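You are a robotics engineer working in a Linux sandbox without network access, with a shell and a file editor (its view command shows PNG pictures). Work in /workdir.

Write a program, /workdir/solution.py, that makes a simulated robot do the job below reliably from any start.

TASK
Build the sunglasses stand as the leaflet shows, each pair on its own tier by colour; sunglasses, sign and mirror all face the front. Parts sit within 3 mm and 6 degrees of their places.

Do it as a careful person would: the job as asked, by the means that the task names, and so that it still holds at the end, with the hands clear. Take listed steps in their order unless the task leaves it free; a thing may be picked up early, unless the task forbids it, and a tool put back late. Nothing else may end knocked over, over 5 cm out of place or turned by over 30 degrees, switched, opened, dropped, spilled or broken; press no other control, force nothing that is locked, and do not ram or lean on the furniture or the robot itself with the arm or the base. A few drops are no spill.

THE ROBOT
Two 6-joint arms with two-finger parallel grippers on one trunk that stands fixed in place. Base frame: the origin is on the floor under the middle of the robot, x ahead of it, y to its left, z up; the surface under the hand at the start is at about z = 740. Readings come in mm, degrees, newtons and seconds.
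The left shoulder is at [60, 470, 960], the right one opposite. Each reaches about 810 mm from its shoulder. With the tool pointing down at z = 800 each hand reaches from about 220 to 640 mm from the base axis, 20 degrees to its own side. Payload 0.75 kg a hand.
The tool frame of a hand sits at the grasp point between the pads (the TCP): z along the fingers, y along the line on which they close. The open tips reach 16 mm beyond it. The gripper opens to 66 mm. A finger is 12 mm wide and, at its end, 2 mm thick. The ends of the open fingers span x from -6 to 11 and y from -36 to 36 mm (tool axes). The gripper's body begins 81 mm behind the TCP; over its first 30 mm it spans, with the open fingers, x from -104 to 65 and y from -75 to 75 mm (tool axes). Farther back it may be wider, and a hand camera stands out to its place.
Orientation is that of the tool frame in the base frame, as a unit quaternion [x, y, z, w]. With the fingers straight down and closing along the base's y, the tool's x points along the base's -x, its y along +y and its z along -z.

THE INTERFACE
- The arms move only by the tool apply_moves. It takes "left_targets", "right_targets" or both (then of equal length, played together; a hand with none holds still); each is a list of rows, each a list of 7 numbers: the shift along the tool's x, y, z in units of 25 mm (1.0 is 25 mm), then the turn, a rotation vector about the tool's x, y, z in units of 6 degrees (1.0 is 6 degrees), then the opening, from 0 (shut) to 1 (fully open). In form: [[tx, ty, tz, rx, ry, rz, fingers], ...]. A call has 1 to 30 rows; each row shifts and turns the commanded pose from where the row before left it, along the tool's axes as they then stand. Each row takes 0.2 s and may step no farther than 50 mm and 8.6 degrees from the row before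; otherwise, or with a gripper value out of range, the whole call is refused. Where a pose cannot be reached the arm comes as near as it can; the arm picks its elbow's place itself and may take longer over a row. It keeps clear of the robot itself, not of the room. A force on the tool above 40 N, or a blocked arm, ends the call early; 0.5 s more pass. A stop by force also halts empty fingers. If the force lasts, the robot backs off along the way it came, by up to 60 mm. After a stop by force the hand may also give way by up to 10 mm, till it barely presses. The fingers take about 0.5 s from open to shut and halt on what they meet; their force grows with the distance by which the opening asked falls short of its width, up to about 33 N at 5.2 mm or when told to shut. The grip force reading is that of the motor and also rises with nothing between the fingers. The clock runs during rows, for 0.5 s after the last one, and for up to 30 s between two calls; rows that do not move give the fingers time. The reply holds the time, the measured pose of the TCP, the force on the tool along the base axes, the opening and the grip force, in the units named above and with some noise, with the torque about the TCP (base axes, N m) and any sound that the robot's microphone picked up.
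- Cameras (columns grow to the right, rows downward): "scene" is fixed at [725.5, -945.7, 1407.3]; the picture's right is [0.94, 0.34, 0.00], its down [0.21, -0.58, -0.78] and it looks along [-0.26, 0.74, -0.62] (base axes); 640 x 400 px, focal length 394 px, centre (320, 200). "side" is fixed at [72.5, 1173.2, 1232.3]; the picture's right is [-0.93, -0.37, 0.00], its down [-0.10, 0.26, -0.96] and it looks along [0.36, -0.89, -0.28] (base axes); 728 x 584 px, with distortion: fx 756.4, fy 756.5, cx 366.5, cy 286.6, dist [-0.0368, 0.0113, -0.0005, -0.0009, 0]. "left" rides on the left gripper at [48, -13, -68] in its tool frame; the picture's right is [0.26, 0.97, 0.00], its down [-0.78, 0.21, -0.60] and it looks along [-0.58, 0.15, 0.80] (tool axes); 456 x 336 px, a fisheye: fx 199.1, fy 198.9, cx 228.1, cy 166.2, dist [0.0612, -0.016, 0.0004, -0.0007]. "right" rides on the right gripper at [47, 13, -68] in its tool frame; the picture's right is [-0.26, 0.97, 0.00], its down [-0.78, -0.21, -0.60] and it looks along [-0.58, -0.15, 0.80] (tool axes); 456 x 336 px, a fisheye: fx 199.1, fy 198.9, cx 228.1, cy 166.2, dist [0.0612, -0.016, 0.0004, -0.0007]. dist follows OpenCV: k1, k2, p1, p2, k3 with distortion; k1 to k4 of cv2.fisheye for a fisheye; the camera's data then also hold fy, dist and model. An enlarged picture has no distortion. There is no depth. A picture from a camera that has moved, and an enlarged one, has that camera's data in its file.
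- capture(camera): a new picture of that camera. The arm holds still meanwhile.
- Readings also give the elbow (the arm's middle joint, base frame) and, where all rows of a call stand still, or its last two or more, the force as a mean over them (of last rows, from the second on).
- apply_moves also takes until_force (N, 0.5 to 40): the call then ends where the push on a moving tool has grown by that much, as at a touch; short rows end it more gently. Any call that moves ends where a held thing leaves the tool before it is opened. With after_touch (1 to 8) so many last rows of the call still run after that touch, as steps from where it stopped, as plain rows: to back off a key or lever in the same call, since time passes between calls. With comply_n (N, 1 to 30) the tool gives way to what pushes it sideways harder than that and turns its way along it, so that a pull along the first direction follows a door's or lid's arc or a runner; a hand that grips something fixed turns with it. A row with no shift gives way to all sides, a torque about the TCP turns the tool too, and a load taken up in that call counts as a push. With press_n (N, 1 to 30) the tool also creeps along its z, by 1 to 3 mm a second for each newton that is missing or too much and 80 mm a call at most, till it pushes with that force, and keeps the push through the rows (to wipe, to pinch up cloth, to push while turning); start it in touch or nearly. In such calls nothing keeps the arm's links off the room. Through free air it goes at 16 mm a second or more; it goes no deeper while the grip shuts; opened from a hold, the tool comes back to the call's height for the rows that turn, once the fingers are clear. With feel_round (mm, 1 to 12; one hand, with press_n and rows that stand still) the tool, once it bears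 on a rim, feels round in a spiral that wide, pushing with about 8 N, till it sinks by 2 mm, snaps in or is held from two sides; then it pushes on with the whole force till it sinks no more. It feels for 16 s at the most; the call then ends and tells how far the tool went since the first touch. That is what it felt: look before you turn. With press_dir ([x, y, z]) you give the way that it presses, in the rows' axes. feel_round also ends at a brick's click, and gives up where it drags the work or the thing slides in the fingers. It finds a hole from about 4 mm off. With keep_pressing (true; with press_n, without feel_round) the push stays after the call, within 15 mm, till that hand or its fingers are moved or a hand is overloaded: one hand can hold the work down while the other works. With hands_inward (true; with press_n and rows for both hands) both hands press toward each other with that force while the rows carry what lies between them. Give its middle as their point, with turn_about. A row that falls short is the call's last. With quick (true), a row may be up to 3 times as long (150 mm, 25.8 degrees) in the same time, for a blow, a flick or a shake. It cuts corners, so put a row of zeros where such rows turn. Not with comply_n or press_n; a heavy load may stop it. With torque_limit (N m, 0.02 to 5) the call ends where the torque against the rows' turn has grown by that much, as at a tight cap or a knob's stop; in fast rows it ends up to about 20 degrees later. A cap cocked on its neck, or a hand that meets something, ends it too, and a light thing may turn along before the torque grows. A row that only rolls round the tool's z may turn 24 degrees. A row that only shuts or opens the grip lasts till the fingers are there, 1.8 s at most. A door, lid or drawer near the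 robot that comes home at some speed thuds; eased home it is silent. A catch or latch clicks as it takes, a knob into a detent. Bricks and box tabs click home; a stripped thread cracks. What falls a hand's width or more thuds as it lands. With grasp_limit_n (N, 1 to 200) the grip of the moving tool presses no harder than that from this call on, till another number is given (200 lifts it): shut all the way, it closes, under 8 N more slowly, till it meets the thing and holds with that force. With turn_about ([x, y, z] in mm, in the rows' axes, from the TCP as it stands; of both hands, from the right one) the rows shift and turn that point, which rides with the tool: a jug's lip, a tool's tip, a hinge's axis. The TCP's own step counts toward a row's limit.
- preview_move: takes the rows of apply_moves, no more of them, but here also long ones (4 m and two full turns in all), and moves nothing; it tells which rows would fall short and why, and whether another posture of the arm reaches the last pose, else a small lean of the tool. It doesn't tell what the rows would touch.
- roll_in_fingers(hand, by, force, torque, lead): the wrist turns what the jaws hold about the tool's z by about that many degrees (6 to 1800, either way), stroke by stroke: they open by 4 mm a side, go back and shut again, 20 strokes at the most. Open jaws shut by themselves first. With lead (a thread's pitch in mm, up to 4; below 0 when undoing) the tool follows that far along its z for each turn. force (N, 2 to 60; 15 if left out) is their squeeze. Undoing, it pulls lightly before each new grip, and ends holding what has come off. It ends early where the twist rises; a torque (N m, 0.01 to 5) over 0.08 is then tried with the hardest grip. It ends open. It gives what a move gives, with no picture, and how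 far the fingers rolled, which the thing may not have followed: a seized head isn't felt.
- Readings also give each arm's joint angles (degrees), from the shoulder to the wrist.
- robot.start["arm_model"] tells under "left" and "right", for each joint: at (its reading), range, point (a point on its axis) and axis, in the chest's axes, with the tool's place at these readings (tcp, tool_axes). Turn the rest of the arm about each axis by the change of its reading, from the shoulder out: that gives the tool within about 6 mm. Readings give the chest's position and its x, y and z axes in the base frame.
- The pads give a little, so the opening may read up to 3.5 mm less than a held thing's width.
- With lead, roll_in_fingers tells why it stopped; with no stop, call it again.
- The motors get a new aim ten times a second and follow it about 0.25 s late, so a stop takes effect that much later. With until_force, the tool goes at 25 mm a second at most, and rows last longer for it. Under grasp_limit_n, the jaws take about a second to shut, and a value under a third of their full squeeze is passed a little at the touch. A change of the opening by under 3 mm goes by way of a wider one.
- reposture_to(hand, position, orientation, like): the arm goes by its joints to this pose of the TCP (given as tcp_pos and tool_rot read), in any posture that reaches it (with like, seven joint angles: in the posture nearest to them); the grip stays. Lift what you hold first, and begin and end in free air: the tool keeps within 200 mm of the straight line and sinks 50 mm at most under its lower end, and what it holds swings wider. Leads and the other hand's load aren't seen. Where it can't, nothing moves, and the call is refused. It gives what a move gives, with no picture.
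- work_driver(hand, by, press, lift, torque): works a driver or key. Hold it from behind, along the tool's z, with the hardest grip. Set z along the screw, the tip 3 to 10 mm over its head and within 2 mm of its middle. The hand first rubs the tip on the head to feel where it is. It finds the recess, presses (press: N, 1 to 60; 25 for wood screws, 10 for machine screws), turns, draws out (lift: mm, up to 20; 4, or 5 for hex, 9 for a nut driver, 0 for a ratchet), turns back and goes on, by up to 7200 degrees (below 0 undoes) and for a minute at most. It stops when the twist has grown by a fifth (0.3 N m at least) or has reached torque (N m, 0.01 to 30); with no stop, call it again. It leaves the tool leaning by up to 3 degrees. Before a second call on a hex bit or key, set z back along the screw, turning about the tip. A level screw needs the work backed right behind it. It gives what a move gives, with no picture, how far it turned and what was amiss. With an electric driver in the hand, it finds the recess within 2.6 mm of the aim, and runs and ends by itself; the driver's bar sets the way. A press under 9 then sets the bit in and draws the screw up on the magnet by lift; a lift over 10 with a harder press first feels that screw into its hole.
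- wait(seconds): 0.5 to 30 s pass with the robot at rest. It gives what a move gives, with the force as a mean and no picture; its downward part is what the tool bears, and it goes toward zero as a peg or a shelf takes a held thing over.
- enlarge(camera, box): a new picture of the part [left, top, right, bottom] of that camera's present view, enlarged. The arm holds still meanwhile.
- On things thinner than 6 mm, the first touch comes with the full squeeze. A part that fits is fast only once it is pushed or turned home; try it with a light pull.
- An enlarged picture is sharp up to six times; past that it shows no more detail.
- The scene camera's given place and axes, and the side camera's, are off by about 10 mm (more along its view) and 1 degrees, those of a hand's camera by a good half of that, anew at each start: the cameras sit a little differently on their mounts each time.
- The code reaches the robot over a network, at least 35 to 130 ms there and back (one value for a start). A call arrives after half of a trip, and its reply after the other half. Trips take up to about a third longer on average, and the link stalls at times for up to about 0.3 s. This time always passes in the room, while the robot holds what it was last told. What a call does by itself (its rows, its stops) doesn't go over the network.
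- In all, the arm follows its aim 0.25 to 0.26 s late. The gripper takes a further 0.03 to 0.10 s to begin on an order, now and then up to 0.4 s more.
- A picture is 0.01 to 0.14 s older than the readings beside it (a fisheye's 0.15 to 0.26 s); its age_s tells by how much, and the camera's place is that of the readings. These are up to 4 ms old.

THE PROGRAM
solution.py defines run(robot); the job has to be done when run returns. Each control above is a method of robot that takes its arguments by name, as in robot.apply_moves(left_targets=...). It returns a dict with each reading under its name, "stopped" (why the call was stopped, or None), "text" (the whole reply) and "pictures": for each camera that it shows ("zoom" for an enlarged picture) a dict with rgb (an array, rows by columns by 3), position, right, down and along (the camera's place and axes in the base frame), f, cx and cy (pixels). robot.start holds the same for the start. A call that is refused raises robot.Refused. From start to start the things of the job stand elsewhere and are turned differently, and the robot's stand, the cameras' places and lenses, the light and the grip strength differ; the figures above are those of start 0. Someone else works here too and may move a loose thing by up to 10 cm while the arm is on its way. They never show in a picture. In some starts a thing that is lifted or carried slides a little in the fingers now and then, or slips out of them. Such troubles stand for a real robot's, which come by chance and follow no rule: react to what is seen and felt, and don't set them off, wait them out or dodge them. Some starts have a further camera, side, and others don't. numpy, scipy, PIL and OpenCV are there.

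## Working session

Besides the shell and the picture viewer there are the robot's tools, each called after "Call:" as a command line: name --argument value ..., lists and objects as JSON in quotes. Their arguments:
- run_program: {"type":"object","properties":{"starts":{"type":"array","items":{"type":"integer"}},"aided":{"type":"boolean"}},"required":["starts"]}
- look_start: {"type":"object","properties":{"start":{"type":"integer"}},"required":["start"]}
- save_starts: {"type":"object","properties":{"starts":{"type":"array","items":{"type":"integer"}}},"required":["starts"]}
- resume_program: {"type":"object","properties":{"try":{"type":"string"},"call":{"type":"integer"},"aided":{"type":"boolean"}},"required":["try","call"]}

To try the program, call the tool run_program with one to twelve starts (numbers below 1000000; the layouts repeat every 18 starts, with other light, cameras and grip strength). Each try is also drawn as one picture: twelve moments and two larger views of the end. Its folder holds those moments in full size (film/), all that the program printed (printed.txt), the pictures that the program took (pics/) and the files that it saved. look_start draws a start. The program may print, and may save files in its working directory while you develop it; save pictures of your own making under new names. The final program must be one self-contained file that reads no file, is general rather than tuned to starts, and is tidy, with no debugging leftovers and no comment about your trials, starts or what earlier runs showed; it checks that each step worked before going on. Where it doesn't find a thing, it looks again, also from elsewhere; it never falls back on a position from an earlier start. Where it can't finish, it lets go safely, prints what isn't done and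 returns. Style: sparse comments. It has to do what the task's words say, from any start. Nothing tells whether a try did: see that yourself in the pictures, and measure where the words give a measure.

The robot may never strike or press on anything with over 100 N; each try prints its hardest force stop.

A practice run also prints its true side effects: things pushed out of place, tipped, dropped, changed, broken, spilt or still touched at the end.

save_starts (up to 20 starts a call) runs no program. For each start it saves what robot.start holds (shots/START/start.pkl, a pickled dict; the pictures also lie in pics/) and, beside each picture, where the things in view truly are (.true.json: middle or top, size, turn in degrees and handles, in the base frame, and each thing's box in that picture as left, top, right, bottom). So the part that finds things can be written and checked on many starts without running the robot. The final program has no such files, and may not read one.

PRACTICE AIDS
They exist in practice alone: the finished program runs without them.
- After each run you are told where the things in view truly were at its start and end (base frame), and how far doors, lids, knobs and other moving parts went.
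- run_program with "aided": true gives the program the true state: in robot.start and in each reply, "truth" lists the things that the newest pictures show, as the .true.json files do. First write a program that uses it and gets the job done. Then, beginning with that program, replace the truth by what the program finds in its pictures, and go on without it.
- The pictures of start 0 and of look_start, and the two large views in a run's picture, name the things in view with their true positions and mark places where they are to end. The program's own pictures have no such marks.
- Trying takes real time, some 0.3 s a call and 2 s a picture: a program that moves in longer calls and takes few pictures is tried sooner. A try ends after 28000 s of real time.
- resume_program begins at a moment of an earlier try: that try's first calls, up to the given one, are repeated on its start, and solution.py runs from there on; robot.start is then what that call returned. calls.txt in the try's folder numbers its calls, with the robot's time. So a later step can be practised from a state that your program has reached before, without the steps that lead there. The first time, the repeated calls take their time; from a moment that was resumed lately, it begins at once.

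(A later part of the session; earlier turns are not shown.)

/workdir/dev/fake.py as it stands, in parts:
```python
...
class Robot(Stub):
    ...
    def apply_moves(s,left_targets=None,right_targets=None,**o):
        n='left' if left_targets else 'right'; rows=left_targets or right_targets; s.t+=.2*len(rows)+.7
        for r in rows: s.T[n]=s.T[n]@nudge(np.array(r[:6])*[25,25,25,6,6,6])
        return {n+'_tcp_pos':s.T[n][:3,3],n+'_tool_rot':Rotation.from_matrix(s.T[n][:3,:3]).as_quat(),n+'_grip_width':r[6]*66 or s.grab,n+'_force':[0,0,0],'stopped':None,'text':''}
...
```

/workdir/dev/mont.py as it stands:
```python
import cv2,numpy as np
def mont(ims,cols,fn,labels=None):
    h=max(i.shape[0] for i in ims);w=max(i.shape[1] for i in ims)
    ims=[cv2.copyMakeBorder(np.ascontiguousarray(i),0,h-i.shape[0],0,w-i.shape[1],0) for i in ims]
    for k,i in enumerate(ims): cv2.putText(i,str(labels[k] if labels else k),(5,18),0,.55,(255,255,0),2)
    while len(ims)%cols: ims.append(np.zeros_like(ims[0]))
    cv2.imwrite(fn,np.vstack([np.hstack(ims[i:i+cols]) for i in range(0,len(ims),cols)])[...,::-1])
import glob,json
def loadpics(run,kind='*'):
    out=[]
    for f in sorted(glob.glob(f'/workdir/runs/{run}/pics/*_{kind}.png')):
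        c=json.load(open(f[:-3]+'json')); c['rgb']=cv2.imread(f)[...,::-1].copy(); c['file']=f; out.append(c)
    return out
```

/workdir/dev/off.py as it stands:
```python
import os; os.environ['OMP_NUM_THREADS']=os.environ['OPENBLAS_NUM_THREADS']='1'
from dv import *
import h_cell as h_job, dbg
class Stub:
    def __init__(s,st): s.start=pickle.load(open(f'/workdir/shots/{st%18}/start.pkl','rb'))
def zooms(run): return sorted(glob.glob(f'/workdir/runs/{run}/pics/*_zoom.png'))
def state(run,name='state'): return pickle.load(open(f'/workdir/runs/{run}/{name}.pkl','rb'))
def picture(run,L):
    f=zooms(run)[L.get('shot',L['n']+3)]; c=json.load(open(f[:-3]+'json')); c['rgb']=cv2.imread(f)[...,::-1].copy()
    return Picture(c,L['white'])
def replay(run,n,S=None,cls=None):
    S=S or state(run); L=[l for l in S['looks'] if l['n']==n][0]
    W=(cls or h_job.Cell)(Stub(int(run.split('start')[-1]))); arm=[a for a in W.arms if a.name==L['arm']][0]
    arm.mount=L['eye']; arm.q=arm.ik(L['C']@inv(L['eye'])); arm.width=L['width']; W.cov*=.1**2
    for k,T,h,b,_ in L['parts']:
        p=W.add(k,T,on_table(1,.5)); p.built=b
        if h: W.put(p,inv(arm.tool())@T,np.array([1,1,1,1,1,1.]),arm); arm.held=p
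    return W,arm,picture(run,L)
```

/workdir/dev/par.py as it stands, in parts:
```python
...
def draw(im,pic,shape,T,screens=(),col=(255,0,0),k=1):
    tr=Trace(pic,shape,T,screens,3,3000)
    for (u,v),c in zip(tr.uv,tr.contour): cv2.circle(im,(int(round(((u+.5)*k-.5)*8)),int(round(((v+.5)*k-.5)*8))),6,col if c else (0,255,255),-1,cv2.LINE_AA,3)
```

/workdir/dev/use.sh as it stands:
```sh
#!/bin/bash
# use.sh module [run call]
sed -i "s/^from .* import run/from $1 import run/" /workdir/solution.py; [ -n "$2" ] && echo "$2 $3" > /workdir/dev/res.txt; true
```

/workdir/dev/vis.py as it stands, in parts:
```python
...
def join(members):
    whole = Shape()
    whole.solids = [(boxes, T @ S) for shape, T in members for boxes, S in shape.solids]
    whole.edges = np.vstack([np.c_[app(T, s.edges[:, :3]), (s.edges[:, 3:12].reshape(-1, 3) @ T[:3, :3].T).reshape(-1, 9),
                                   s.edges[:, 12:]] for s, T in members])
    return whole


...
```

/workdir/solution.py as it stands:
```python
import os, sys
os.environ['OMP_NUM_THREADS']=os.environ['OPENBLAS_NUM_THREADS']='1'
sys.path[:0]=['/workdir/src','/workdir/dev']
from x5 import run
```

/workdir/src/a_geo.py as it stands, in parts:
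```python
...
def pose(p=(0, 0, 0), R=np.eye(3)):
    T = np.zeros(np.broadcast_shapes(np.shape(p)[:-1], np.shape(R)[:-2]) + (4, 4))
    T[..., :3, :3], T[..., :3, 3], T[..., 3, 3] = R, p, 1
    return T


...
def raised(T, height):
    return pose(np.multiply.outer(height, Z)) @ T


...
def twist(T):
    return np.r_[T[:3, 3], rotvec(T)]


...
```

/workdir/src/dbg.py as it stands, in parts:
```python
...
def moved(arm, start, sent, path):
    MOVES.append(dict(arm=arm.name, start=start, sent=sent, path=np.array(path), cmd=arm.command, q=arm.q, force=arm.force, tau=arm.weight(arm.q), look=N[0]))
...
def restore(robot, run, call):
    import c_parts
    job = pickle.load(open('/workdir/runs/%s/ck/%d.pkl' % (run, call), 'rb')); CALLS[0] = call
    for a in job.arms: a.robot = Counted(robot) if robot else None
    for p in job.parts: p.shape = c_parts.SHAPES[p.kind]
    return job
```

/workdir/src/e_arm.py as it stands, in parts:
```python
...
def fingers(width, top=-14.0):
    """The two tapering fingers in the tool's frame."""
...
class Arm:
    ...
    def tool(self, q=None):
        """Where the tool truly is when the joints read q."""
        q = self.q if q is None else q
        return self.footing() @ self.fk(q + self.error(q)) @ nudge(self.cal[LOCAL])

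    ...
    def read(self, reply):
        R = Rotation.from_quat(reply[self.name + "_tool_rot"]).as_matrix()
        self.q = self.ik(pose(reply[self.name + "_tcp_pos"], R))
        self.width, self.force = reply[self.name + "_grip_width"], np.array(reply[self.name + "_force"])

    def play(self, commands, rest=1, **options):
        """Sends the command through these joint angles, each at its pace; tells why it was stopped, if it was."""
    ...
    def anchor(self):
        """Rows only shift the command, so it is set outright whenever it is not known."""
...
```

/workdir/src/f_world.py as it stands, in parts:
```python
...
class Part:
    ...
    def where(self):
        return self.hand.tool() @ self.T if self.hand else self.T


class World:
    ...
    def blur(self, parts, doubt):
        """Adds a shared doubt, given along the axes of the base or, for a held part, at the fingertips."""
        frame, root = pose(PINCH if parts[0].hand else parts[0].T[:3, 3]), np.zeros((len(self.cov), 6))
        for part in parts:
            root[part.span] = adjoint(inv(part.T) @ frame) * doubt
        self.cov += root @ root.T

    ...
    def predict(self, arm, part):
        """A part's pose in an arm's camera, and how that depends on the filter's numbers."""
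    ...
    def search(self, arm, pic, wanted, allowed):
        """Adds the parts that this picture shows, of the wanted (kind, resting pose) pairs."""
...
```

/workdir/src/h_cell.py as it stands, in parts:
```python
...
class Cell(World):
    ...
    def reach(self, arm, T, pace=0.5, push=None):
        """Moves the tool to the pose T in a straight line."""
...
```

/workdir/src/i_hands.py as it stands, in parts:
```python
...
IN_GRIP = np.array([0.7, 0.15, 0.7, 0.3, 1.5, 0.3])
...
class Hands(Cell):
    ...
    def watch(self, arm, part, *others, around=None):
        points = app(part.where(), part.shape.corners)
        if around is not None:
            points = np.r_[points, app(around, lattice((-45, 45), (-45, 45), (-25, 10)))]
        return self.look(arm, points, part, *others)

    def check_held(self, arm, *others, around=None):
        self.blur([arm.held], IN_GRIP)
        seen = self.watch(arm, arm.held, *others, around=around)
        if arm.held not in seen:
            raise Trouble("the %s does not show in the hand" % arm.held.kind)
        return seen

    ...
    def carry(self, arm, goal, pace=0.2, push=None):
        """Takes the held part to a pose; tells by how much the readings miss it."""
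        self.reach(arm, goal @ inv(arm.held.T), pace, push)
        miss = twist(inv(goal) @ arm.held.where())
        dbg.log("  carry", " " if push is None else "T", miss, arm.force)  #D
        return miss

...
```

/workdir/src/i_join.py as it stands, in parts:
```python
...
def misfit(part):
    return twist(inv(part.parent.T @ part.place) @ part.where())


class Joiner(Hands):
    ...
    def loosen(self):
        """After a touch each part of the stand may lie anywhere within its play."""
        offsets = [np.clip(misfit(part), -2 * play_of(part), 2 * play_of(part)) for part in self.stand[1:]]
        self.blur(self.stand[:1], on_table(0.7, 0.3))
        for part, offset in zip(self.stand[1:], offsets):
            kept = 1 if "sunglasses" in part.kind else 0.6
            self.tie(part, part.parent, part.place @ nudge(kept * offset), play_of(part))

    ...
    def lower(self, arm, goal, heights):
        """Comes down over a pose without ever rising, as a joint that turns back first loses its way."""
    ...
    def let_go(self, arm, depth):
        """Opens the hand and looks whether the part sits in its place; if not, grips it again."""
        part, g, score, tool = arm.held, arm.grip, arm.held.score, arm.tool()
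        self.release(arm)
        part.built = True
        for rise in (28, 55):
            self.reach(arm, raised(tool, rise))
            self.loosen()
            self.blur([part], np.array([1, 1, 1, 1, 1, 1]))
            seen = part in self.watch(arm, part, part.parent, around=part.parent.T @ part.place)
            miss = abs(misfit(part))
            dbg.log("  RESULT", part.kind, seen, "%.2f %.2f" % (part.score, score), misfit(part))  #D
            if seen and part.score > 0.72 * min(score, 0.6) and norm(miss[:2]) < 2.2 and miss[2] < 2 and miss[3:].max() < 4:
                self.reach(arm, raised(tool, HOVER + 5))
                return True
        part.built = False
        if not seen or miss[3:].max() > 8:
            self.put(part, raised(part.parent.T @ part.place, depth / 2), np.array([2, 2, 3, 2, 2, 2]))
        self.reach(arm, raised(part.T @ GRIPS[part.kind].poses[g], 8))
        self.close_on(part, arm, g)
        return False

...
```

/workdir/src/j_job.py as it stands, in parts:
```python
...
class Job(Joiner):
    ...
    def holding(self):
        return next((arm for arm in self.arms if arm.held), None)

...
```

```bash
cd /workdir && cat > dev/x6.py <<'EOF'
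from j_job import *
def run(robot):
    r,c=open('/workdir/dev/res.txt').read().split()
    job=dbg.restore(robot,r,int(c)); arm=job.holding()
    job.reach(arm,raised(arm.tool(),60)); job.reach(arm,raised(arm.tool(),-10))
    def step(j,d,n,**k):
        for i in range(n):
            q0=arm.q; c=arm.command.copy(); c[j]+=d
            arm.play([(c,.5)],**k); dbg.log('j%d %+.2f'%(j,d),' '.join('%6.2f'%v for v in arm.q-q0),'| lag',' '.join('%6.2f'%v for v in arm.command-arm.aim(arm.q,0)))
    step(1,0,5); step(1,.15,8); step(1,.5,3); step(4,.2,5); step(4,-.2,5); step(3,.2,4); step(3,-.2,4); step(0,.1,4); step(0,-.1,5); step(2,.15,6)
EOF
dev/use.sh x6
```

```text
(no output)
```

Call:
resume_program --try "021_start81" --call 181

```text
start 81: the program ran to its end; ended at 363 s after 51 calls; force stops 0; side effects: cs rear0 is still touched; picture: runs/024_start81/film.png
truly, at the start (base frame, mm): stand plinth middle [577.0, 121.0, 777.0], turned -5.0 degrees; tier beam middle [353.0, -58.0, 752.0], turned -92.0 degrees; grooved bar middle [432.0, 80.0, 747.0], turned 1.0 degrees; temple bar middle [433.0, -279.0, 748.0], turned 123.0 degrees; show sunglasses middle [298.0, 454.0, 762.0], turned -87.0 degrees; stand post middle [404.0, 168.0, 786.0], turned -15.0 degrees; tier beam middle [366.0, -119.0, 752.0], turned -93.0 degrees; grooved bar middle [535.0, -68.0, 747.0], turned -57.0 degrees; temple bar middle [538.0, -395.0, 748.0], turned -2.0 degrees; show sunglasses middle [289.0, 288.0, 761.0], turned -101.0 degrees; stand post middle [607.0, 331.0, 786.0], turned 134.0 degrees; tier beam middle [362.0, -171.0, 752.0], turned -90.0 degrees; grooved bar middle [619.0, -71.0, 747.0], turned 90.0 degrees; temple bar middle [698.0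, -133.0, 748.0], turned -114.0 degrees; show sunglasses middle [444.0, 289.0, 763.0], turned -89.0 degrees; stand post middle [318.0, 22.0, 786.0], turned -161.0 degrees
truly, at the end (base frame, mm): stand plinth middle [582.0, 119.0, 777.0], turned -4.0 degrees; tier beam middle [583.0, 145.0, 788.0], turned -4.0 degrees; grooved bar middle [432.0, 80.0, 747.0], turned 1.0 degrees; temple bar middle [583.0, 211.0, 826.0], turned -5.0 degrees; show sunglasses middle [298.0, 454.0, 762.0], turned -87.0 degrees; stand post middle [404.0, 168.0, 786.0], turned -15.0 degrees; tier beam middle [366.0, -132.0, 752.0], turned -91.0 degrees; grooved bar middle [535.0, -68.0, 747.0], turned -57.0 degrees; temple bar middle [538.0, -395.0, 748.0], turned -2.0 degrees; show sunglasses middle [289.0, 288.0, 761.0], turned -101.0 degrees; stand post middle [607.0, 331.0, 786.0], turned 134.0 degrees; tier beam middle [362.0, -171.0, 752.0], turned -90.0 degrees; grooved bar middle [619.0, -71.0, 747.0], turned 90.0 degrees; temple bar middle [698.0, -133.0, 748.0], turned -114.0 degrees; show sunglasses middle [444.0, 289.0, 763.0], turned -89.0 degrees; stand post middle [318.0, 22.0, 786.0], turned -161.0 degrees
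```

```bash
cd /workdir && cat runs/024_start81/log.txt
```

```text
   5 j1 +0.00   0.03   0.13   0.07  -0.07  -0.11   0.04 | lag  -0.12   0.88   0.24   0.08   0.06  -0.02
   6 j1 +0.00   0.00   0.01   0.02   0.00  -0.03  -0.00 | lag  -0.12   0.87   0.22   0.08   0.09  -0.02
   6 j1 +0.00   0.01   0.06  -0.09  -0.08   0.13   0.06 | lag  -0.13   0.82   0.31   0.16  -0.04  -0.08
   7 j1 +0.00  -0.01  -0.00   0.02   0.01  -0.02  -0.02 | lag  -0.12   0.82   0.29   0.15  -0.02  -0.06
   8 j1 +0.00   0.00   0.01   0.02   0.00  -0.03  -0.00 | lag  -0.12   0.80   0.27   0.15   0.01  -0.05
   9 j1 +0.15  -0.04   0.12   0.03   0.28   0.12  -0.05 | lag  -0.08   0.83   0.24  -0.14  -0.11  -0.01
  10 j1 +0.15   0.03   0.07   0.05  -0.07  -0.02   0.05 | lag  -0.11   0.91   0.19  -0.06  -0.09  -0.06
  10 j1 +0.15   0.00   0.00   0.15  -0.01  -0.29  -0.14 | lag  -0.11   1.06   0.04  -0.06   0.21   0.08
  11 j1 +0.15   0.02   0.26  -0.06  -0.29   0.05   0.60 | lag  -0.13   0.95   0.11   0.24   0.15  -0.52
  12 j1 +0.15  -0.06   0.08   0.05   0.15  -0.06  -0.13 | lag  -0.07   1.02   0.06   0.09   0.21  -0.38
  13 j1 +0.15   0.05   0.13   0.01  -0.00  -0.14   0.03 | lag  -0.12   1.04   0.05   0.09   0.35  -0.41
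  14 j1 +0.15  -0.02   0.11   0.23  -0.04  -0.22  -0.04 | lag  -0.09   1.09  -0.18   0.13   0.57  -0.37
  14 j1 +0.15  -0.11   0.42  -0.06   0.32   0.62  -0.23 | lag   0.02   0.82  -0.12  -0.19  -0.05  -0.14
  15 j1 +0.50   0.02   0.63  -0.09  -0.33  -0.04   0.13 | lag   0.00   0.70  -0.04   0.14  -0.01  -0.27
  17 j1 +0.50  -0.05   0.38   0.08   0.26  -0.08  -0.20 | lag   0.05   0.82  -0.13  -0.12   0.07  -0.07
  18 j1 +0.50   0.02   0.63  -0.18   0.07   0.10   0.08 | lag   0.03   0.69   0.05  -0.20  -0.04  -0.15
  19 j4 +0.20   0.00   0.00   0.00   0.00   0.00   0.00 | lag   0.03   0.69   0.05  -0.20   0.16  -0.15
  20 j4 +0.20   0.03   0.08  -0.01  -0.26   0.48   0.18 | lag   0.00   0.61   0.06   0.07  -0.12  -0.32
  21 j4 +0.20  -0.01   0.01  -0.02   0.00   0.01  -0.01 | lag   0.01   0.60   0.08   0.06   0.07  -0.32
  22 j4 +0.20   0.01  -0.00   0.03  -0.00  -0.02   0.01 | lag   0.00   0.60   0.05   0.06   0.29  -0.32
  23 j4 +0.20  -0.01   0.10  -0.12   0.21   0.69  -0.40 | lag   0.01   0.50   0.17  -0.15  -0.20   0.08
  25 j4 -0.20   0.00   0.00   0.00   0.00   0.00   0.00 | lag   0.01   0.50   0.17  -0.15  -0.40   0.08
  26 j4 -0.20  -0.00  -0.01  -0.10  -0.05  -0.05   0.02 | lag   0.01   0.51   0.27  -0.09  -0.55   0.06
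  27 j4 -0.20   0.01   0.02  -0.04  -0.00   0.02   0.01 | lag   0.01   0.49   0.31  -0.09  -0.76   0.05
  28 j4 -0.20  -0.01   0.02  -0.17  -0.04   0.01  -0.10 | lag   0.02   0.47   0.48  -0.05  -0.97   0.15
  29 j4 -0.20  -0.00   0.01   0.21  -0.04  -1.07   0.28 | lag   0.02   0.47   0.27  -0.01  -0.10  -0.12
  30 j3 +0.20   0.00   0.01   0.01   0.00  -0.01  -0.00 | lag   0.02   0.46   0.27   0.19  -0.08  -0.12
  31 j3 +0.20   0.01   0.01  -0.00   0.41   0.05  -0.06 | lag   0.01   0.45   0.27  -0.03  -0.14  -0.07
  32 j3 +0.20   0.00  -0.02   0.06   0.00  -0.04  -0.00 | lag   0.01   0.47   0.21   0.17  -0.10  -0.06
  32 j3 +0.20  -0.02   0.08  -0.12   0.54   0.19  -0.24 | lag   0.02   0.39   0.32  -0.17  -0.28   0.18
  33 j3 -0.20   0.01  -0.00   0.03  -0.00  -0.02   0.01 | lag   0.02   0.39   0.30  -0.37  -0.26   0.17
  34 j3 -0.20  -0.01  -0.11   0.26  -0.62  -0.34   0.13 | lag   0.02   0.49   0.04   0.06   0.08   0.05
  35 j3 -0.20   0.00   0.01   0.01   0.00  -0.01  -0.00 | lag   0.02   0.49   0.03  -0.14   0.09   0.05
  36 j3 -0.20  -0.02   0.11  -0.21   0.04   0.26  -0.01 | lag   0.04   0.38   0.25  -0.38  -0.17   0.06
  37 j0 +0.10   0.01  -0.10   0.27  -0.03  -0.33  -0.01 | lag   0.13   0.47  -0.02  -0.35   0.16   0.07
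  38 j0 +0.10   0.00  -0.02   0.06   0.00  -0.04  -0.00 | lag   0.22   0.50  -0.09  -0.35   0.20   0.07
  39 j0 +0.10   0.19   0.08  -0.09  -0.02   0.14   0.21 | lag   0.14   0.42   0.01  -0.34   0.06  -0.13
  40 j0 +0.10   0.17  -0.02   0.23  -0.07  -0.13  -0.05 | lag   0.07   0.43  -0.23  -0.27   0.18  -0.08
  41 j0 -0.10   0.00   0.01   0.01   0.00  -0.01  -0.00 | lag  -0.03   0.42  -0.23  -0.27   0.20  -0.08
  42 j0 -0.10  -0.02  -0.00   0.01   0.02   0.01  -0.15 | lag  -0.11   0.43  -0.24  -0.29   0.19   0.07
  43 j0 -0.10  -0.08   0.03  -0.01   0.01  -0.01   0.03 | lag  -0.14   0.40  -0.23  -0.30   0.20   0.03
  43 j0 -0.10  -0.03  -0.08   0.11  -0.10  -0.09   0.01 | lag  -0.21   0.48  -0.34  -0.20   0.29   0.03
  45 j0 -0.10  -0.07   0.09  -0.20  -0.03   0.11   0.19 | lag  -0.24   0.40  -0.14  -0.17   0.18  -0.16
  45 j2 +0.15  -0.08   0.03  -0.11  -0.16   0.53   0.03 | lag  -0.15   0.37   0.12  -0.01  -0.35  -0.19
  47 j2 +0.15  -0.00   0.02  -0.06  -0.00   0.04   0.00 | lag  -0.15   0.34   0.33  -0.01  -0.39  -0.20
  47 j2 +0.15  -0.02  -0.03   0.09   0.09  -0.14  -0.08 | lag  -0.12   0.38   0.39  -0.09  -0.25  -0.12
  48 j2 +0.15  -0.03   0.02  -0.01  -0.06   0.10   0.00 | lag  -0.09   0.36   0.55  -0.03  -0.34  -0.12
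  49 j2 +0.15   0.00   0.01   0.01   0.00  -0.01  -0.00 | lag  -0.09   0.35   0.70  -0.03  -0.33  -0.12
  50 j2 +0.15  -0.00  -0.09   0.75   0.02  -0.39  -0.08 | lag  -0.09   0.44   0.09  -0.05   0.06  -0.04
```

```bash
cd /workdir && cat > dev/x6.py <<'EOF'
from j_job import *
def run(robot):
    r,c=open('/workdir/dev/res.txt').read().split()
    job=dbg.restore(robot,r,int(c)); arm=job.holding()
    job.reach(arm,raised(arm.tool(),60)); job.reach(arm,raised(arm.tool(),-10))
    def step(j,d,n,kick=2,**k):
        for i in range(n):
            q0=arm.q; c=arm.command.copy(); c[j]+=d; e=c.copy(); e[5]+=kick
            arm.play([(e,.5),(c,.5)],**k); dbg.log('j%d %+.2f'%(j,d),' '.join('%6.2f'%v for v in arm.q-q0),'| lag',' '.join('%6.2f'%v for v in arm.command-arm.aim(arm.q,0)))
    step(1,0,3); step(1,.15,6); step(4,.2,4); step(4,-.2,5); step(3,.2,3); step(3,-.2,3); step(0,.1,4); step(0,-.1,4); step(2,.15,5); step(2,-.15,5)
    print(job.arms[0].robot.wait(seconds=.5)['text'])
EOF
dev/use.sh x6
```

```text
(no output)
```

Call:
resume_program --try "021_start81" --call 181

```text
start 81: the program ran to its end; ended at 366 s after 45 calls; force stops 0; side effects: cs rear0 is still touched; picture: runs/025_start81/film.png
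truly, at the start (base frame, mm): stand plinth middle [577.0, 121.0, 777.0], turned -5.0 degrees; tier beam middle [353.0, -58.0, 752.0], turned -92.0 degrees; grooved bar middle [432.0, 80.0, 747.0], turned 1.0 degrees; temple bar middle [433.0, -279.0, 748.0], turned 123.0 degrees; show sunglasses middle [298.0, 454.0, 762.0], turned -87.0 degrees; stand post middle [404.0, 168.0, 786.0], turned -15.0 degrees; tier beam middle [366.0, -119.0, 752.0], turned -93.0 degrees; grooved bar middle [535.0, -68.0, 747.0], turned -57.0 degrees; temple bar middle [538.0, -395.0, 748.0], turned -2.0 degrees; show sunglasses middle [289.0, 288.0, 761.0], turned -101.0 degrees; stand post middle [607.0, 331.0, 786.0], turned 134.0 degrees; tier beam middle [362.0, -171.0, 752.0], turned -90.0 degrees; grooved bar middle [619.0, -71.0, 747.0], turned 90.0 degrees; temple bar middle [698.0, -133.0, 748.0], turned -114.0 degrees; show sunglasses middle [444.0, 289.0, 763.0], turned -89.0 degrees; stand post middle [318.0, 22.0, 786.0], turned -161.0 degrees
truly, at the end (base frame, mm): stand plinth middle [582.0, 119.0, 777.0], turned -4.0 degrees; tier beam middle [583.0, 145.0, 788.0], turned -4.0 degrees; grooved bar middle [432.0, 80.0, 747.0], turned 1.0 degrees; temple bar middle [590.0, 209.0, 847.0], turned -5.0 degrees; show sunglasses middle [298.0, 454.0, 762.0], turned -87.0 degrees; stand post middle [404.0, 168.0, 786.0], turned -15.0 degrees; tier beam middle [366.0, -132.0, 752.0], turned -91.0 degrees; grooved bar middle [535.0, -68.0, 747.0], turned -57.0 degrees; temple bar middle [538.0, -395.0, 748.0], turned -2.0 degrees; show sunglasses middle [289.0, 288.0, 761.0], turned -101.0 degrees; stand post middle [607.0, 331.0, 786.0], turned 134.0 degrees; tier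 beam middle [362.0, -171.0, 752.0], turned -90.0 degrees; grooved bar middle [619.0, -71.0, 747.0], turned 90.0 degrees; temple bar middle [698.0, -133.0, 748.0], turned -114.0 degrees; show sunglasses middle [444.0, 289.0, 763.0], turned -89.0 degrees; stand post middle [318.0, 22.0, 786.0], turned -161.0 degrees
time_s: 365.8
left_tcp_pos: [585.5, 207.3, 858.8]
left_tool_rot: [0.988, -0.004, 0.153, 0.015]
left_force: [-2.1, 1.6, -0.2]
left_mean force: [-2.89, 1.34, -0.38]
left_ft_torque: [0.07, 0.06, -0.01]
left_grip_width: 23.0
left_grasp_force: 28.8
left_joint angles: [28.9, 42.3, 0.0, 65.7, -8.4, 55.9, -147.9]
left_elbow: [274.9, 348.7, 1141.6]
right_tcp_pos: [310.2, -540.7, 1042.0]
right_tool_rot: [0.131, 0.991, 0.0, 0.0]
right_force: [-0.3, 0.4, 0.0]
right_mean force: [0.46, -0.04, -0.19]
right_ft_torque: [-0.01, 0.01, 0.03]
right_grip_width: 38.2
right_grasp_force: 0.0
right_joint angles: [-15.8, -18.5, 0.0, 112.7, 0.0, 86.0, -0.7]
right_elbow: [21.4, -457.3, 1264.7]
chest position: [-0.0, -0.2, 960.0]
chest axes: [[1.0, 0.0, 0.0], [0.0, 1.0, 0.0], [0.0, 0.0, 1.0]]
```

```bash
cd /workdir && cat runs/025_start81/log.txt
```

```text
   5 j1 +0.00  -0.06   0.48  -0.06  -0.04   0.36   0.65 | lag  -0.02   0.53   0.37   0.05  -0.41  -0.63
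   6 j1 +0.00  -0.02  -0.04   0.12   0.14  -0.41  -0.23 | lag  -0.00   0.58   0.25  -0.09   0.00  -0.40
   7 j1 +0.00   0.03   0.04  -0.13  -0.28   0.21   0.17 | lag  -0.03   0.53   0.38   0.19  -0.21  -0.57
   8 j1 +0.15  -0.02   0.01   0.09   0.32  -0.07  -0.17 | lag  -0.01   0.68   0.29  -0.13  -0.15  -0.40
   9 j1 +0.15  -0.03   0.25  -0.12   0.01   0.15  -0.15 | lag   0.02   0.58   0.41  -0.13  -0.30  -0.25
  10 j1 +0.15   0.03  -0.03   0.15  -0.19  -0.23   0.55 | lag  -0.00   0.76   0.26   0.05  -0.07  -0.80
  10 j1 +0.15  -0.04   0.01   0.08   0.17   0.01  -0.35 | lag   0.03   0.91   0.18  -0.12  -0.08  -0.46
  11 j1 +0.15   0.02   0.13  -0.07  -0.03   0.05  -0.20 | lag   0.01   0.93   0.25  -0.08  -0.13  -0.25
  12 j1 +0.15   0.03   0.50   0.03  -0.10   0.23   0.28 | lag  -0.01   0.58   0.21   0.01  -0.36  -0.54
  12 j4 +0.20  -0.04   0.13  -0.26   0.21   0.23  -0.69 | lag   0.03   0.45   0.47  -0.20  -0.39   0.15
  13 j4 +0.20   0.01  -0.05   0.27   0.02  -0.22  -0.03 | lag   0.02   0.50   0.20  -0.22   0.02   0.18
  14 j4 +0.20   0.00   0.08  -0.14  -0.13   0.40   0.21 | lag   0.01   0.42   0.35  -0.09  -0.18  -0.03
  15 j4 +0.20  -0.01   0.01   0.05  -0.03   0.36   0.25 | lag   0.03   0.41   0.30  -0.06  -0.34  -0.28
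  16 j4 -0.20  -0.00  -0.07   0.20   0.13  -0.50  -0.10 | lag   0.03   0.48   0.10  -0.19  -0.04  -0.18
  17 j4 -0.20   0.02   0.01   0.03   0.01  -0.30   0.11 | lag   0.01   0.46   0.07  -0.20   0.07  -0.29
  18 j4 -0.20   0.00  -0.01   0.05  -0.00  -0.18  -0.24 | lag   0.01   0.48   0.01  -0.20   0.05  -0.04
  19 j4 -0.20   0.02   0.10  -0.21  -0.06   0.09   0.29 | lag  -0.01   0.38   0.22  -0.14  -0.24  -0.33
  20 j4 -0.20  -0.01   0.07  -0.12  -0.10   0.00  -0.08 | lag   0.00   0.31   0.34  -0.04  -0.44  -0.25
  21 j3 +0.20  -0.00  -0.04   0.08   0.12  -0.12  -0.30 | lag   0.01   0.36   0.26   0.04  -0.32   0.05
  22 j3 +0.20   0.03  -0.05   0.07   0.11  -0.11   0.44 | lag  -0.03   0.40   0.19   0.13  -0.21  -0.39
  23 j3 +0.20  -0.03  -0.01   0.03   0.20  -0.04  -0.12 | lag  -0.00   0.42   0.16   0.13  -0.17  -0.27
  23 j3 -0.20  -0.01   0.11  -0.22  -0.14   0.33  -0.04 | lag   0.01   0.30   0.38   0.07  -0.49  -0.23
  24 j3 -0.20   0.00  -0.06  -0.02  -0.02  -0.08  -0.11 | lag   0.01   0.36   0.41  -0.11  -0.41  -0.13
  25 j3 -0.20   0.04   0.01   0.06  -0.30  -0.22   0.50 | lag  -0.03   0.35   0.35  -0.01  -0.18  -0.63
  25 j0 +0.10  -0.03   0.02  -0.00   0.12  -0.09  -0.32 | lag   0.10   0.33   0.35  -0.13  -0.10  -0.31
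  26 j0 +0.10   0.10  -0.03   0.02  -0.15   0.22  -0.05 | lag   0.09   0.36   0.34   0.02  -0.32  -0.26
  27 j0 +0.10  -0.03   0.01   0.01   0.19  -0.07  -0.00 | lag   0.22   0.35   0.32  -0.17  -0.24  -0.26
  28 j0 +0.10   0.13  -0.02   0.04  -0.12  -0.08  -0.06 | lag   0.19   0.37   0.29  -0.05  -0.16  -0.20
  29 j0 -0.10  -0.03   0.04  -0.06  -0.01   0.01   0.09 | lag   0.13   0.32   0.35  -0.04  -0.17  -0.29
  30 j0 -0.10   0.00   0.00   0.01   0.12   0.05  -0.05 | lag   0.03   0.32   0.34  -0.16  -0.22  -0.24
  31 j0 -0.10   0.02  -0.06   0.15  -0.25  -0.22   0.23 | lag  -0.10   0.38   0.19   0.09   0.00  -0.47
  32 j0 -0.10  -0.07   0.04   0.01   0.10  -0.14  -0.13 | lag  -0.13   0.34   0.18  -0.01   0.14  -0.34
  33 j2 +0.15  -0.01   0.04  -0.08  -0.16   0.26   0.08 | lag  -0.11   0.30   0.41   0.15  -0.12  -0.42
  34 j2 +0.15   0.01   0.02   0.07   0.05   0.06  -0.01 | lag  -0.12   0.27   0.49   0.10  -0.18  -0.40
  35 j2 +0.15  -0.00  -0.05   0.51   0.12  -0.41   0.12 | lag  -0.12   0.32   0.13  -0.03   0.23  -0.52
  36 j2 +0.15  -0.08  -0.00   0.01   0.15   0.33  -0.35 | lag  -0.04   0.32   0.27  -0.18  -0.10  -0.17
  37 j2 +0.15  -0.00   0.00   0.23  -0.14  -0.05   0.16 | lag  -0.04   0.32   0.19  -0.04  -0.05  -0.33
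  38 j2 -0.15   0.03  -0.01   0.02  -0.01  -0.02   0.04 | lag  -0.07   0.33   0.02  -0.03  -0.04  -0.37
  39 j2 -0.15   0.02   0.00  -0.08  -0.09   0.03  -0.17 | lag  -0.09   0.33  -0.05   0.07  -0.07  -0.20
  40 j2 -0.15   0.01   0.00  -0.07  -0.01   0.22   0.27 | lag  -0.10   0.33  -0.13   0.08  -0.29  -0.47
  42 j2 -0.15  -0.05   0.08  -0.42   0.14   0.14  -0.08 | lag  -0.05   0.25   0.14  -0.06  -0.43  -0.39
  43 j2 -0.15  -0.01  -0.04   0.06   0.12  -0.10  -0.30 | lag  -0.04   0.29  -0.07  -0.18  -0.33  -0.08
```

```bash
cd /workdir && cat > dev/x7.py <<'EOF'
from j_job import *
def run(robot):
    r,c=open('/workdir/dev/res.txt').read().split()
    job=dbg.restore(robot,r,int(c)); arm=job.holding(); part=arm.held; parent=part.parent; place=part.place
    depth=9
    for off in ((3,0),(0,3),(-2.5,-2.5),(3,-3),(0,0),(-3,2)):
        goal=parent.T@place@pose((*off,0))
        job.lower(arm,goal,(14.5,12)); t=arm.robot.wait(seconds=.5)['time_s']
        before=misfit(part)
        rep=arm.robot.apply_moves(**{arm.name+'_targets':[[0,0,0,0,0,0,0]]*2},press_n=6,feel_round=4,press_dir=(-arm.tool()[2,:3]).tolist())
        arm.read(rep); arm.command=arm.aim(arm.q,0); arm.adrift=True
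        dbg.log('FEEL',off,before,misfit(part),round(rep['time_s']-t,1),arm.force)
        job.blur([part],IN_GRIP); job.loosen(); job.watch(arm,part,parent,around=goal); dbg.log('SEEN',misfit(part))
        job.carry(arm,raised(part.where(),30),.3); arm.anchor(); job.carry(arm,raised(parent.T@place,19))
        job.loosen(); job.check_held(arm,parent,around=goal)
EOF
dev/use.sh x7
```

```text
(no output)
```

Call:
resume_program --try "021_start81" --call 181

```text
start 81: the program ran to its end; ended at 454 s after 57 calls; force stops 0; side effects: cs rear0 is still touched; picture: runs/026_start81/film.png
truly, at the start (base frame, mm): stand plinth middle [577.0, 121.0, 777.0], turned -5.0 degrees; tier beam middle [353.0, -58.0, 752.0], turned -92.0 degrees; grooved bar middle [432.0, 80.0, 747.0], turned 1.0 degrees; temple bar middle [433.0, -279.0, 748.0], turned 123.0 degrees; show sunglasses middle [298.0, 454.0, 762.0], turned -87.0 degrees; stand post middle [404.0, 168.0, 786.0], turned -15.0 degrees; tier beam middle [366.0, -119.0, 752.0], turned -93.0 degrees; grooved bar middle [535.0, -68.0, 747.0], turned -57.0 degrees; temple bar middle [538.0, -395.0, 748.0], turned -2.0 degrees; show sunglasses middle [289.0, 288.0, 761.0], turned -101.0 degrees; stand post middle [607.0, 331.0, 786.0], turned 134.0 degrees; tier beam middle [362.0, -171.0, 752.0], turned -90.0 degrees; grooved bar middle [619.0, -71.0, 747.0], turned 90.0 degrees; temple bar middle [698.0, -133.0, 748.0], turned -114.0 degrees; show sunglasses middle [444.0, 289.0, 763.0], turned -89.0 degrees; stand post middle [318.0, 22.0, 786.0], turned -161.0 degrees
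truly, at the end (base frame, mm): stand plinth middle [580.0, 120.0, 777.0], turned -3.0 degrees; tier beam middle [581.0, 146.0, 788.0], turned -1.0 degrees; grooved bar middle [432.0, 80.0, 747.0], turned 1.0 degrees; temple bar middle [590.0, 208.0, 824.0], turned -3.0 degrees; show sunglasses middle [298.0, 454.0, 762.0], turned -87.0 degrees; stand post middle [404.0, 168.0, 786.0], turned -15.0 degrees; tier beam middle [366.0, -132.0, 752.0], turned -91.0 degrees; grooved bar middle [535.0, -68.0, 747.0], turned -57.0 degrees; temple bar middle [538.0, -395.0, 748.0], turned -2.0 degrees; show sunglasses middle [289.0, 288.0, 761.0], turned -101.0 degrees; stand post middle [607.0, 331.0, 786.0], turned 134.0 degrees; tier beam middle [362.0, -171.0, 752.0], turned -90.0 degrees; grooved bar middle [619.0, -71.0, 747.0], turned 90.0 degrees; temple bar middle [698.0, -133.0, 748.0], turned -114.0 degrees; show sunglasses middle [444.0, 289.0, 763.0], turned -89.0 degrees; stand post middle [318.0, 22.0, 786.0], turned -161.0 degrees
```

```bash
cd /workdir && grep -E 'FEEL|SEEN|REPLY' runs/026_start81/log.txt | cut -c1-330
```

```text
  28   REPLY None | left joints allow a turn about the tool's z of: [30.0, -320.0] the left tool went since the first touch: [0.3, 0.4, -1.5]
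  28 FEEL (3, 0) [ 3.1 -0.6 10.3 -0.   0.1 -0.2] [ 4.6 -0.3  6.4 -0.3 -1.2  0.5] 17.5 [0.8 0.3 7.4]
  29 SEEN [ 6.8 -0.9  6.9 -0.4  1.7 -0.5]
  64   REPLY None | left joints allow a turn about the tool's z of: [30.0, -310.0] the left tool went since the first touch: [-0.4, 0.5, -0.6]
  64 FEEL (0, 3) [-0.1  3.2 11.8  0.2  0.  -0.1] [ 0.7  3.4  6.4 -0.3 -0.7  0.9] 17.6 [-4.8  3.8  7.9]
  65 SEEN [ 1.4  2.9  7.2 -0.5  0.2  1.6]
  92   REPLY None | left joints allow a turn about the tool's z of: [30.0, -310.0] the left tool went since the first touch: [0.3, 0.5, -0.6]
  92 FEEL (-2.5, -2.5) [-4.5 -4.1  7.2  0.1  0.5 -0. ] [-3.7 -3.7  6.3  0.1 -0.3  1.4] 17.1 [-4.   4.   7.4]
  93 SEEN [-1.4 -4.1  6.9  0.1 -0.4  1. ]
 132   REPLY None | left joints allow a turn about the tool's z of: [30.0, -310.0] the left tool went since the first touch: [0.1, 0.6, -1.0]
 132 FEEL (3, -3) [ 2.9 -4.  10.5 -0.1 -0.  -0.4] [ 5.3 -4.   5.8 -0.2 -1.1  0.6] 17.6 [-5.3  4.6  8.7]
 133 SEEN [ 5.2 -3.7  6.7 -0.   0.5  1.4]
 149   REPLY stopped in row 2 (left hand): it sank and bears again, or is held from two sides; the commanded pose is now the measured one | left joints allow a turn about the tool's z of: [40.0, -310.0] the left tool went since the first touch: [-5.4, -1.3, -8.3] stopped in row 2 (left hand): it sank and bears again, or is held 
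 149 FEEL (0, 0) [-0.1 -0.3 12.6 -0.1 -0.   0.1] [-4.1 -1.4 -1.1 -0.2 -1.   0. ] 6.7 [ 1.1 -1.8  1.6]
 150 SEEN [-1.  -1.5 -1.2 -0.4 -0.2 -1.6]
 178   REPLY None | left joints allow a turn about the tool's z of: [40.0, -300.0] the left tool went since the first touch: [-0.4, -0.4, -0.9]
 178 FEEL (-3, 2) [-3.4  1.6  9.9  0.2  0.1 -0.2] [-1.4 -1.1 -2.7 -0.2 -1.5  0.4] 18.4 [0.6 1.1 6.5]
 179 SEEN [-1.  -0.6 -2.  -0.5 -0.3  1.2]
```

```bash
cd /workdir && cat > dev/cap.py <<'EOF'
import sys,re,glob,numpy as np
for d in sorted(sum((glob.glob('/workdir/runs/%s*'%a) for a in sys.argv[1:]),[])):
    kind=None; buf=[]; out={}
    for l in open(d+'/log.txt'):
        m=re.search('GRASP (.*) (left|right)',l)
        if m: kind=m[1]
        if 'CHECKPOINT' in l: buf=[]
        if ' carry ' in l: buf.append(('carry T' in l,[float(v) for v in re.findall(r'-?\d+\.\d*',l)]))
        m=re.search(r' try (\d) (\w+)',l)
        if m and kind not in('sign','mirror'):
            i=[t for t,_ in buf].index(True); a,b=buf[i-1][1],buf[i][1]
            out.setdefault(kind.split()[-1],[]).append('%s(%.1f,%.1f>%.1f,%.1f,%.1f)'%('+' if m[2]=='True' else '-',*a[:2],*b[:3]))
    print(d[-11:])
    for k,v in out.items(): print('  ',k,' '.join(v[:14]))
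EOF
python dev/cap.py 021
```

```text
021_start72
   beam +(-0.5,0.4>-0.1,0.3,0.0) +(-0.2,-0.4>0.6,-0.4,-1.6) -(-0.8,0.1>-0.6,-0.0,2.7) +(0.0,1.4>-0.9,-0.9,0.6)
   bar -(0.6,-0.5>2.3,-0.9,3.9) +(-0.3,0.4>-1.4,0.5,-0.9) +(-0.3,0.3>0.7,0.5,2.0) +(-0.4,0.6>-1.0,0.3,-0.6) -(0.1,-1.0>0.5,2.7,1.1) -(-0.3,0.0>0.3,2.0,1.6) +(-0.1,-0.1>-0.4,-0.8,-0.6) +(-0.5,0.1>-0.3,-0.9,-1.6) +(-0.1,-0.1>-0.4,-0.7,1.4) +(-0.5,0.1>-0.6,0.0,2.4)
   sunglasses +(-0.9,0.2>-0.8,0.2,2.8) +(-0.1,-0.1>-0.6,-0.1,2.4) +(0.8,-0.4>0.6,-0.8,1.2)
   post -(-0.2,-0.6>-1.3,-0.6,5.7) +(-0.7,-0.3>-0.4,-0.3,0.5) -(-0.5,-0.5>-0.7,-0.6,5.1) +(-0.2,1.2>0.8,-0.6,0.1)
021_start74
021_start76
   beam +(-0.2,-0.1>0.0,0.5,0.2) +(0.5,0.1>0.8,0.1,0.1) +(-0.3,-0.3>-0.9,0.8,-2.6)
   bar -(-0.7,-0.4>0.5,0.2,3.1) +(-0.7,-0.8>-0.1,-0.2,1.4) +(0.6,0.1>-1.4,-0.7,-1.0) +(1.7,0.1>0.9,-1.5,-0.4) -(-0.3,-0.2>-1.4,0.3,1.2) +(0.0,0.3>-0.5,-0.3,1.6) -(42.6,26.5>40.5,25.4,152.6) -(-39.0,-4.4>-34.4,-9.9,248.5)
   sunglasses +(0.6,-0.2>0.2,-0.1,1.2) +(-0.3,-0.2>-0.7,0.3,1.0) +(-0.5,-0.2>-0.3,0.5,0.1) +(0.5,0.5>0.3,-0.9,0.5)
   post +(-1.5,0.3>-0.0,-0.7,0.7) -(0.5,1.1>-1.2,-0.9,4.8) +(0.6,0.6>-0.3,-0.1,-0.6)
021_start81
   beam -(0.6,0.2>1.8,-0.3,2.8) +(-0.6,0.7>-0.5,-0.5,2.5)
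   bar -(-0.6,-0.6>0.8,-1.0,3.8) -(-0.2,-0.2>1.3,-0.2,3.5) -(0.2,-0.1>1.5,-0.4,3.8) -(0.7,0.5>0.8,0.4,3.9) -(-0.1,-0.3>0.8,-0.6,4.0) -(-0.1,0.7>1.5,0.1,3.7) -(-0.3,0.9>1.9,-1.5,4.0) -(0.2,-0.2>1.2,-0.0,3.7) -(-0.8,0.2>0.4,-0.2,4.4) -(-0.2,0.2>-0.5,-0.8,-1.7) -(-0.2,0.1>1.0,-0.1,4.4) -(0.0,0.1>0.5,-0.6,4.0) -(0.2,-0.5>0.6,-0.5,3.8) -(0.7,-1.0>1.2,-1.5,4.1)
   sunglasses +(-2.0,1.7>0.8,-1.0,0.7) -(0.0,-0.2>0.4,-0.2,4.2) -(-0.6,0.1>0.6,-0.8,3.7) -(-0.5,1.2>1.9,-0.5,4.3) -(0.2,0.2>0.8,-1.1,5.1) -(0.4,-0.3>1.7,-2.4,5.9) -(0.6,0.4>0.2,-1.0,5.1) -(-0.4,-0.6>1.1,-2.0,5.1) -(0.0,0.2>1.6,-1.2,5.2) -(-0.0,0.7>1.2,-0.9,5.8) -(-0.7,-0.2>0.8,-2.2,5.1) -(0.1,-0.4>1.8,-2.2,5.1) -(-0.6,-0.3>1.8,-0.9,5.4) -(0.7,-0.3>2.0,-1.9,6.6)
```

```bash
cd /workdir && python - <<'EOF'
import json,glob
f=sorted(glob.glob('shots/0/pics/*.true.json'))[0]; d=json.load(open(f)); print(f); print(json.dumps(d)[:900])
EOF
cat dev/dv.py | head -30; python - <<'EOF'
import cv2
im=cv2.imread('/workdir/runs/021_start81/o/105.jpg'); a=cv2.resize(im[250:456,0:206],None,fx=3,fy=3,interpolation=cv2.INTER_CUBIC); b=cv2.resize(im[0:206,250:456],None,fx=3,fy=3,interpolation=cv2.INTER_CUBIC)
cv2.imwrite('/workdir/v/m.jpg',cv2.hconcat([a,b]))
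EOF
```

```text
shots/0/pics/000_left.true.json
{"time_s": 0.0, "things": [{"name": "stand plinth", "centre": [432.0, -114.0, 777.0], "size": [120.0, 172.0, 74.0], "yaw": 70.0, "tilt": 0, "foot_top_z": [740.0, 814.0], "box": [102, 45, 207, 172]}, {"name": "tier beam", "centre": [685.0, -315.0, 752.0], "size": [28.0, 158.0, 24.0], "yaw": -149.0, "tilt": 0, "foot_top_z": [740.0, 764.0]}, {"name": "grooved bar", "centre": [727.0, -490.0, 747.0], "size": [120.0, 24.0, 15.0], "yaw": -98.0, "tilt": 0, "foot_top_z": [740.0, 755.0]}, {"name": "temple bar", "centre": [511.0, -484.0, 748.0], "size": [166.0, 24.0, 17.0], "yaw": -90.0, "tilt": 0, "foot_top_z": [740.0, 757.0], "box": [-9, 114, 37, 148]}, {"name": "show sunglasses", "centre": [337.0, 263.0, 762.0], "size": [143.0, 6.0, 44.0], "yaw": -73.0, "tilt": 0, "foot_top_z": [740.0, 784.0], "box": [348, 106, 416, 134]}, {"name": "stand post", "centre": [311.0, -253.0, 786.0], "size": [24.0, 4
import sys,pickle,time,json,glob; sys.path[:0]=['/workdir/src','/workdir/dev']
from f_world import *
from mont import *
np.set_printoptions(precision=2,suppress=True,linewidth=170)
def draw(im,pic,shape,T,screens=None,col=(255,0,0),k=1):
    tr=Trace(pic,shape,T,np.zeros((0,6,4)) if screens is None else screens,3,3000)
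    for (u,v),c in zip(tr.uv,tr.contour): cv2.circle(im,(int(round(((u+.5)*k-.5)*8)),int(round(((v+.5)*k-.5)*8))),5,col if c else (0,255,255),-1,cv2.LINE_AA,3)
def overlay(W,arm,pic,k=1):
    im=cv2.resize(pic.rgb,None,fx=k,fy=k,interpolation=cv2.INTER_CUBIC)
    for p in W.parts:
        if p.hand in(None,arm): draw(im,pic,p.shape,W.predict(arm,p)[0],W.screens(arm,p),k=k)
    return im
def truth(st):
    d={}
    for f in glob.glob(f'/workdir/shots/{st%18}/pics/*.true.json'):
        j=json.load(open(f)); j=j if isinstance(j,list) else j.get('things',j)
        for t in j: d[t['name'],tuple(t.get('centre',[0]))]=t
    return list(d.values())
```

View /workdir/v/m.jpg

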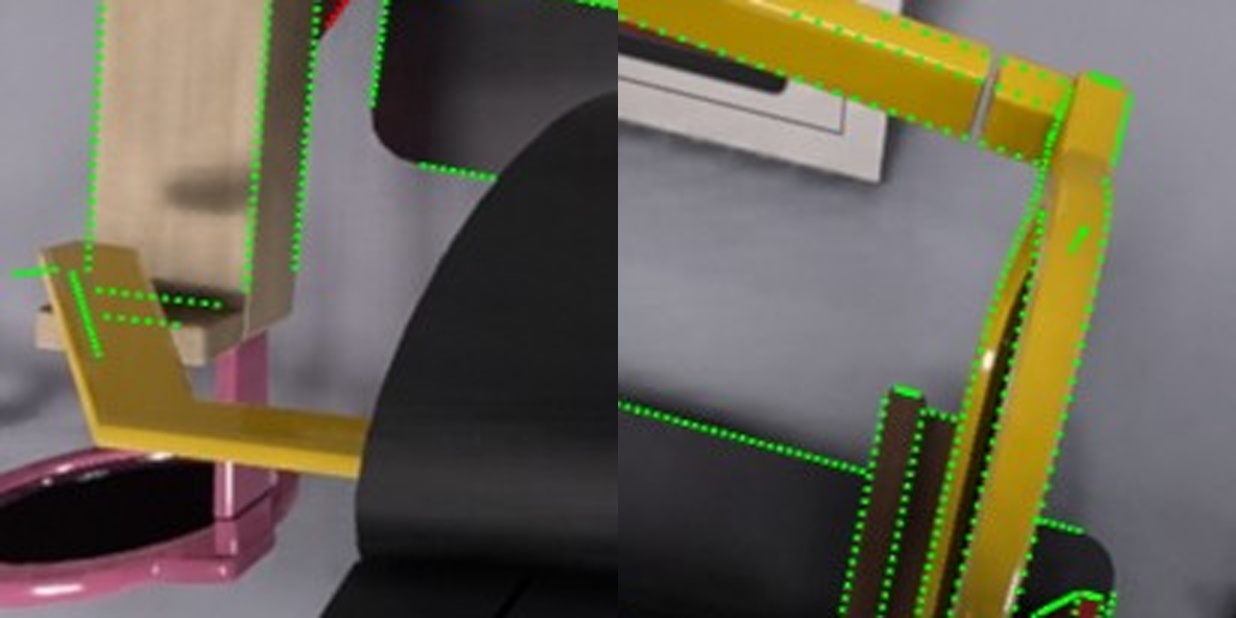

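```bash
cd /workdir/dev && cat > t20.py <<'EOF'
from off import *
ims=[]
for run,n in (('021_start81',99),('021_start81',102),('021_start81',105),('021_start76',None)):
    S=state(run)
    if n is None: n=[l['n'] for l in S['looks'] if any('yellow' in p[0] and p[2] for p in l['parts'])][2]
    W,arm,pic=replay(run,n,S); p=arm.held; T=W.predict(arm,p)[0]; sc=moved(fingers(arm.width,-30).screen,inv(arm.eye()))
    for D in ([1,1,1,.5,.5,.5],[3,3,3,4,4,4]):
        f=Fit(pic,p.shape,T,np.diag(D)**2.,sc); print(run,n,D,twist(inv(T)@f.T),'%.2f %.2f'%(f.score,f.weakest),f.n,'in tool',twist(inv(pose(PINCH))@arm.eye()@f.T@pose((0,0,29.5)))[:3],np.degrees((arm.eye()@f.T)[1,[0,2]]))
    im=pic.rgb.copy(); draw(im,pic,p.shape,T,sc,(255,0,0)); draw(im,pic,p.shape,f.T,sc,(0,255,0)); ims.append(im)
mont([cv2.resize(i,None,fx=1.4,fy=1.4) for i in ims],2,'/workdir/v/m.jpg')
EOF
python t20.py
```

```text
021_start81 99 [1, 1, 1, 0.5, 0.5, 0.5] [-0.01 -0.02  0.01 -0.05 -0.07  0.02] 0.32 0.25 468 in tool [-1.07 -0.04 -1.5 ] [ 0.11 -0.34]
021_start81 99 [3, 3, 3, 4, 4, 4] [-0.04 -0.02  0.06 -0.08 -0.09  0.01] 0.32 0.25 468 in tool [-1.08 -0.06 -1.56] [ 0.12 -0.38]
021_start81 102 [1, 1, 1, 0.5, 0.5, 0.5] [-0.32  0.21  0.45 -0.37  0.29 -0.24] 0.28 0.20 451 in tool [-0.44 -0.59 -3.97] [ 0.66 -2.39]
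021_start81 102 [3, 3, 3, 4, 4, 4] [ 1.29 -0.57 -2.82 -0.89 -3.7   0.33] 0.31 0.28 493 in tool [-2.48  0.05 -1.31] [-0.08 -2.92]
021_start81 105 [1, 1, 1, 0.5, 0.5, 0.5] [ 0.01  0.14 -0.19  0.11 -0.16 -0.04] 0.27 0.17 459 in tool [-1.51 -0.62 -4.83] [ 0.44 -1.37]
021_start81 105 [3, 3, 3, 4, 4, 4] [ 1.93 -0.32 -3.85  0.18 -3.05  0.27] 0.31 0.27 491 in tool [-2.93 -0.02 -1.41] [ 0.06 -1.31]
021_start76 47 [1, 1, 1, 0.5, 0.5, 0.5] [0.02 0.01 0.06 0.1  0.08 0.  ] 0.36 0.16 336 in tool [-0.46 -0.09 -1.89] [-0.27 -0.31]
021_start76 47 [3, 3, 3, 4, 4, 4] [ 2.35  0.24 -0.67  0.09  0.91  0.25] 0.39 0.16 381 in tool [-3.23  0.12 -1.2 ] [-0.02 -0.3 ]
```

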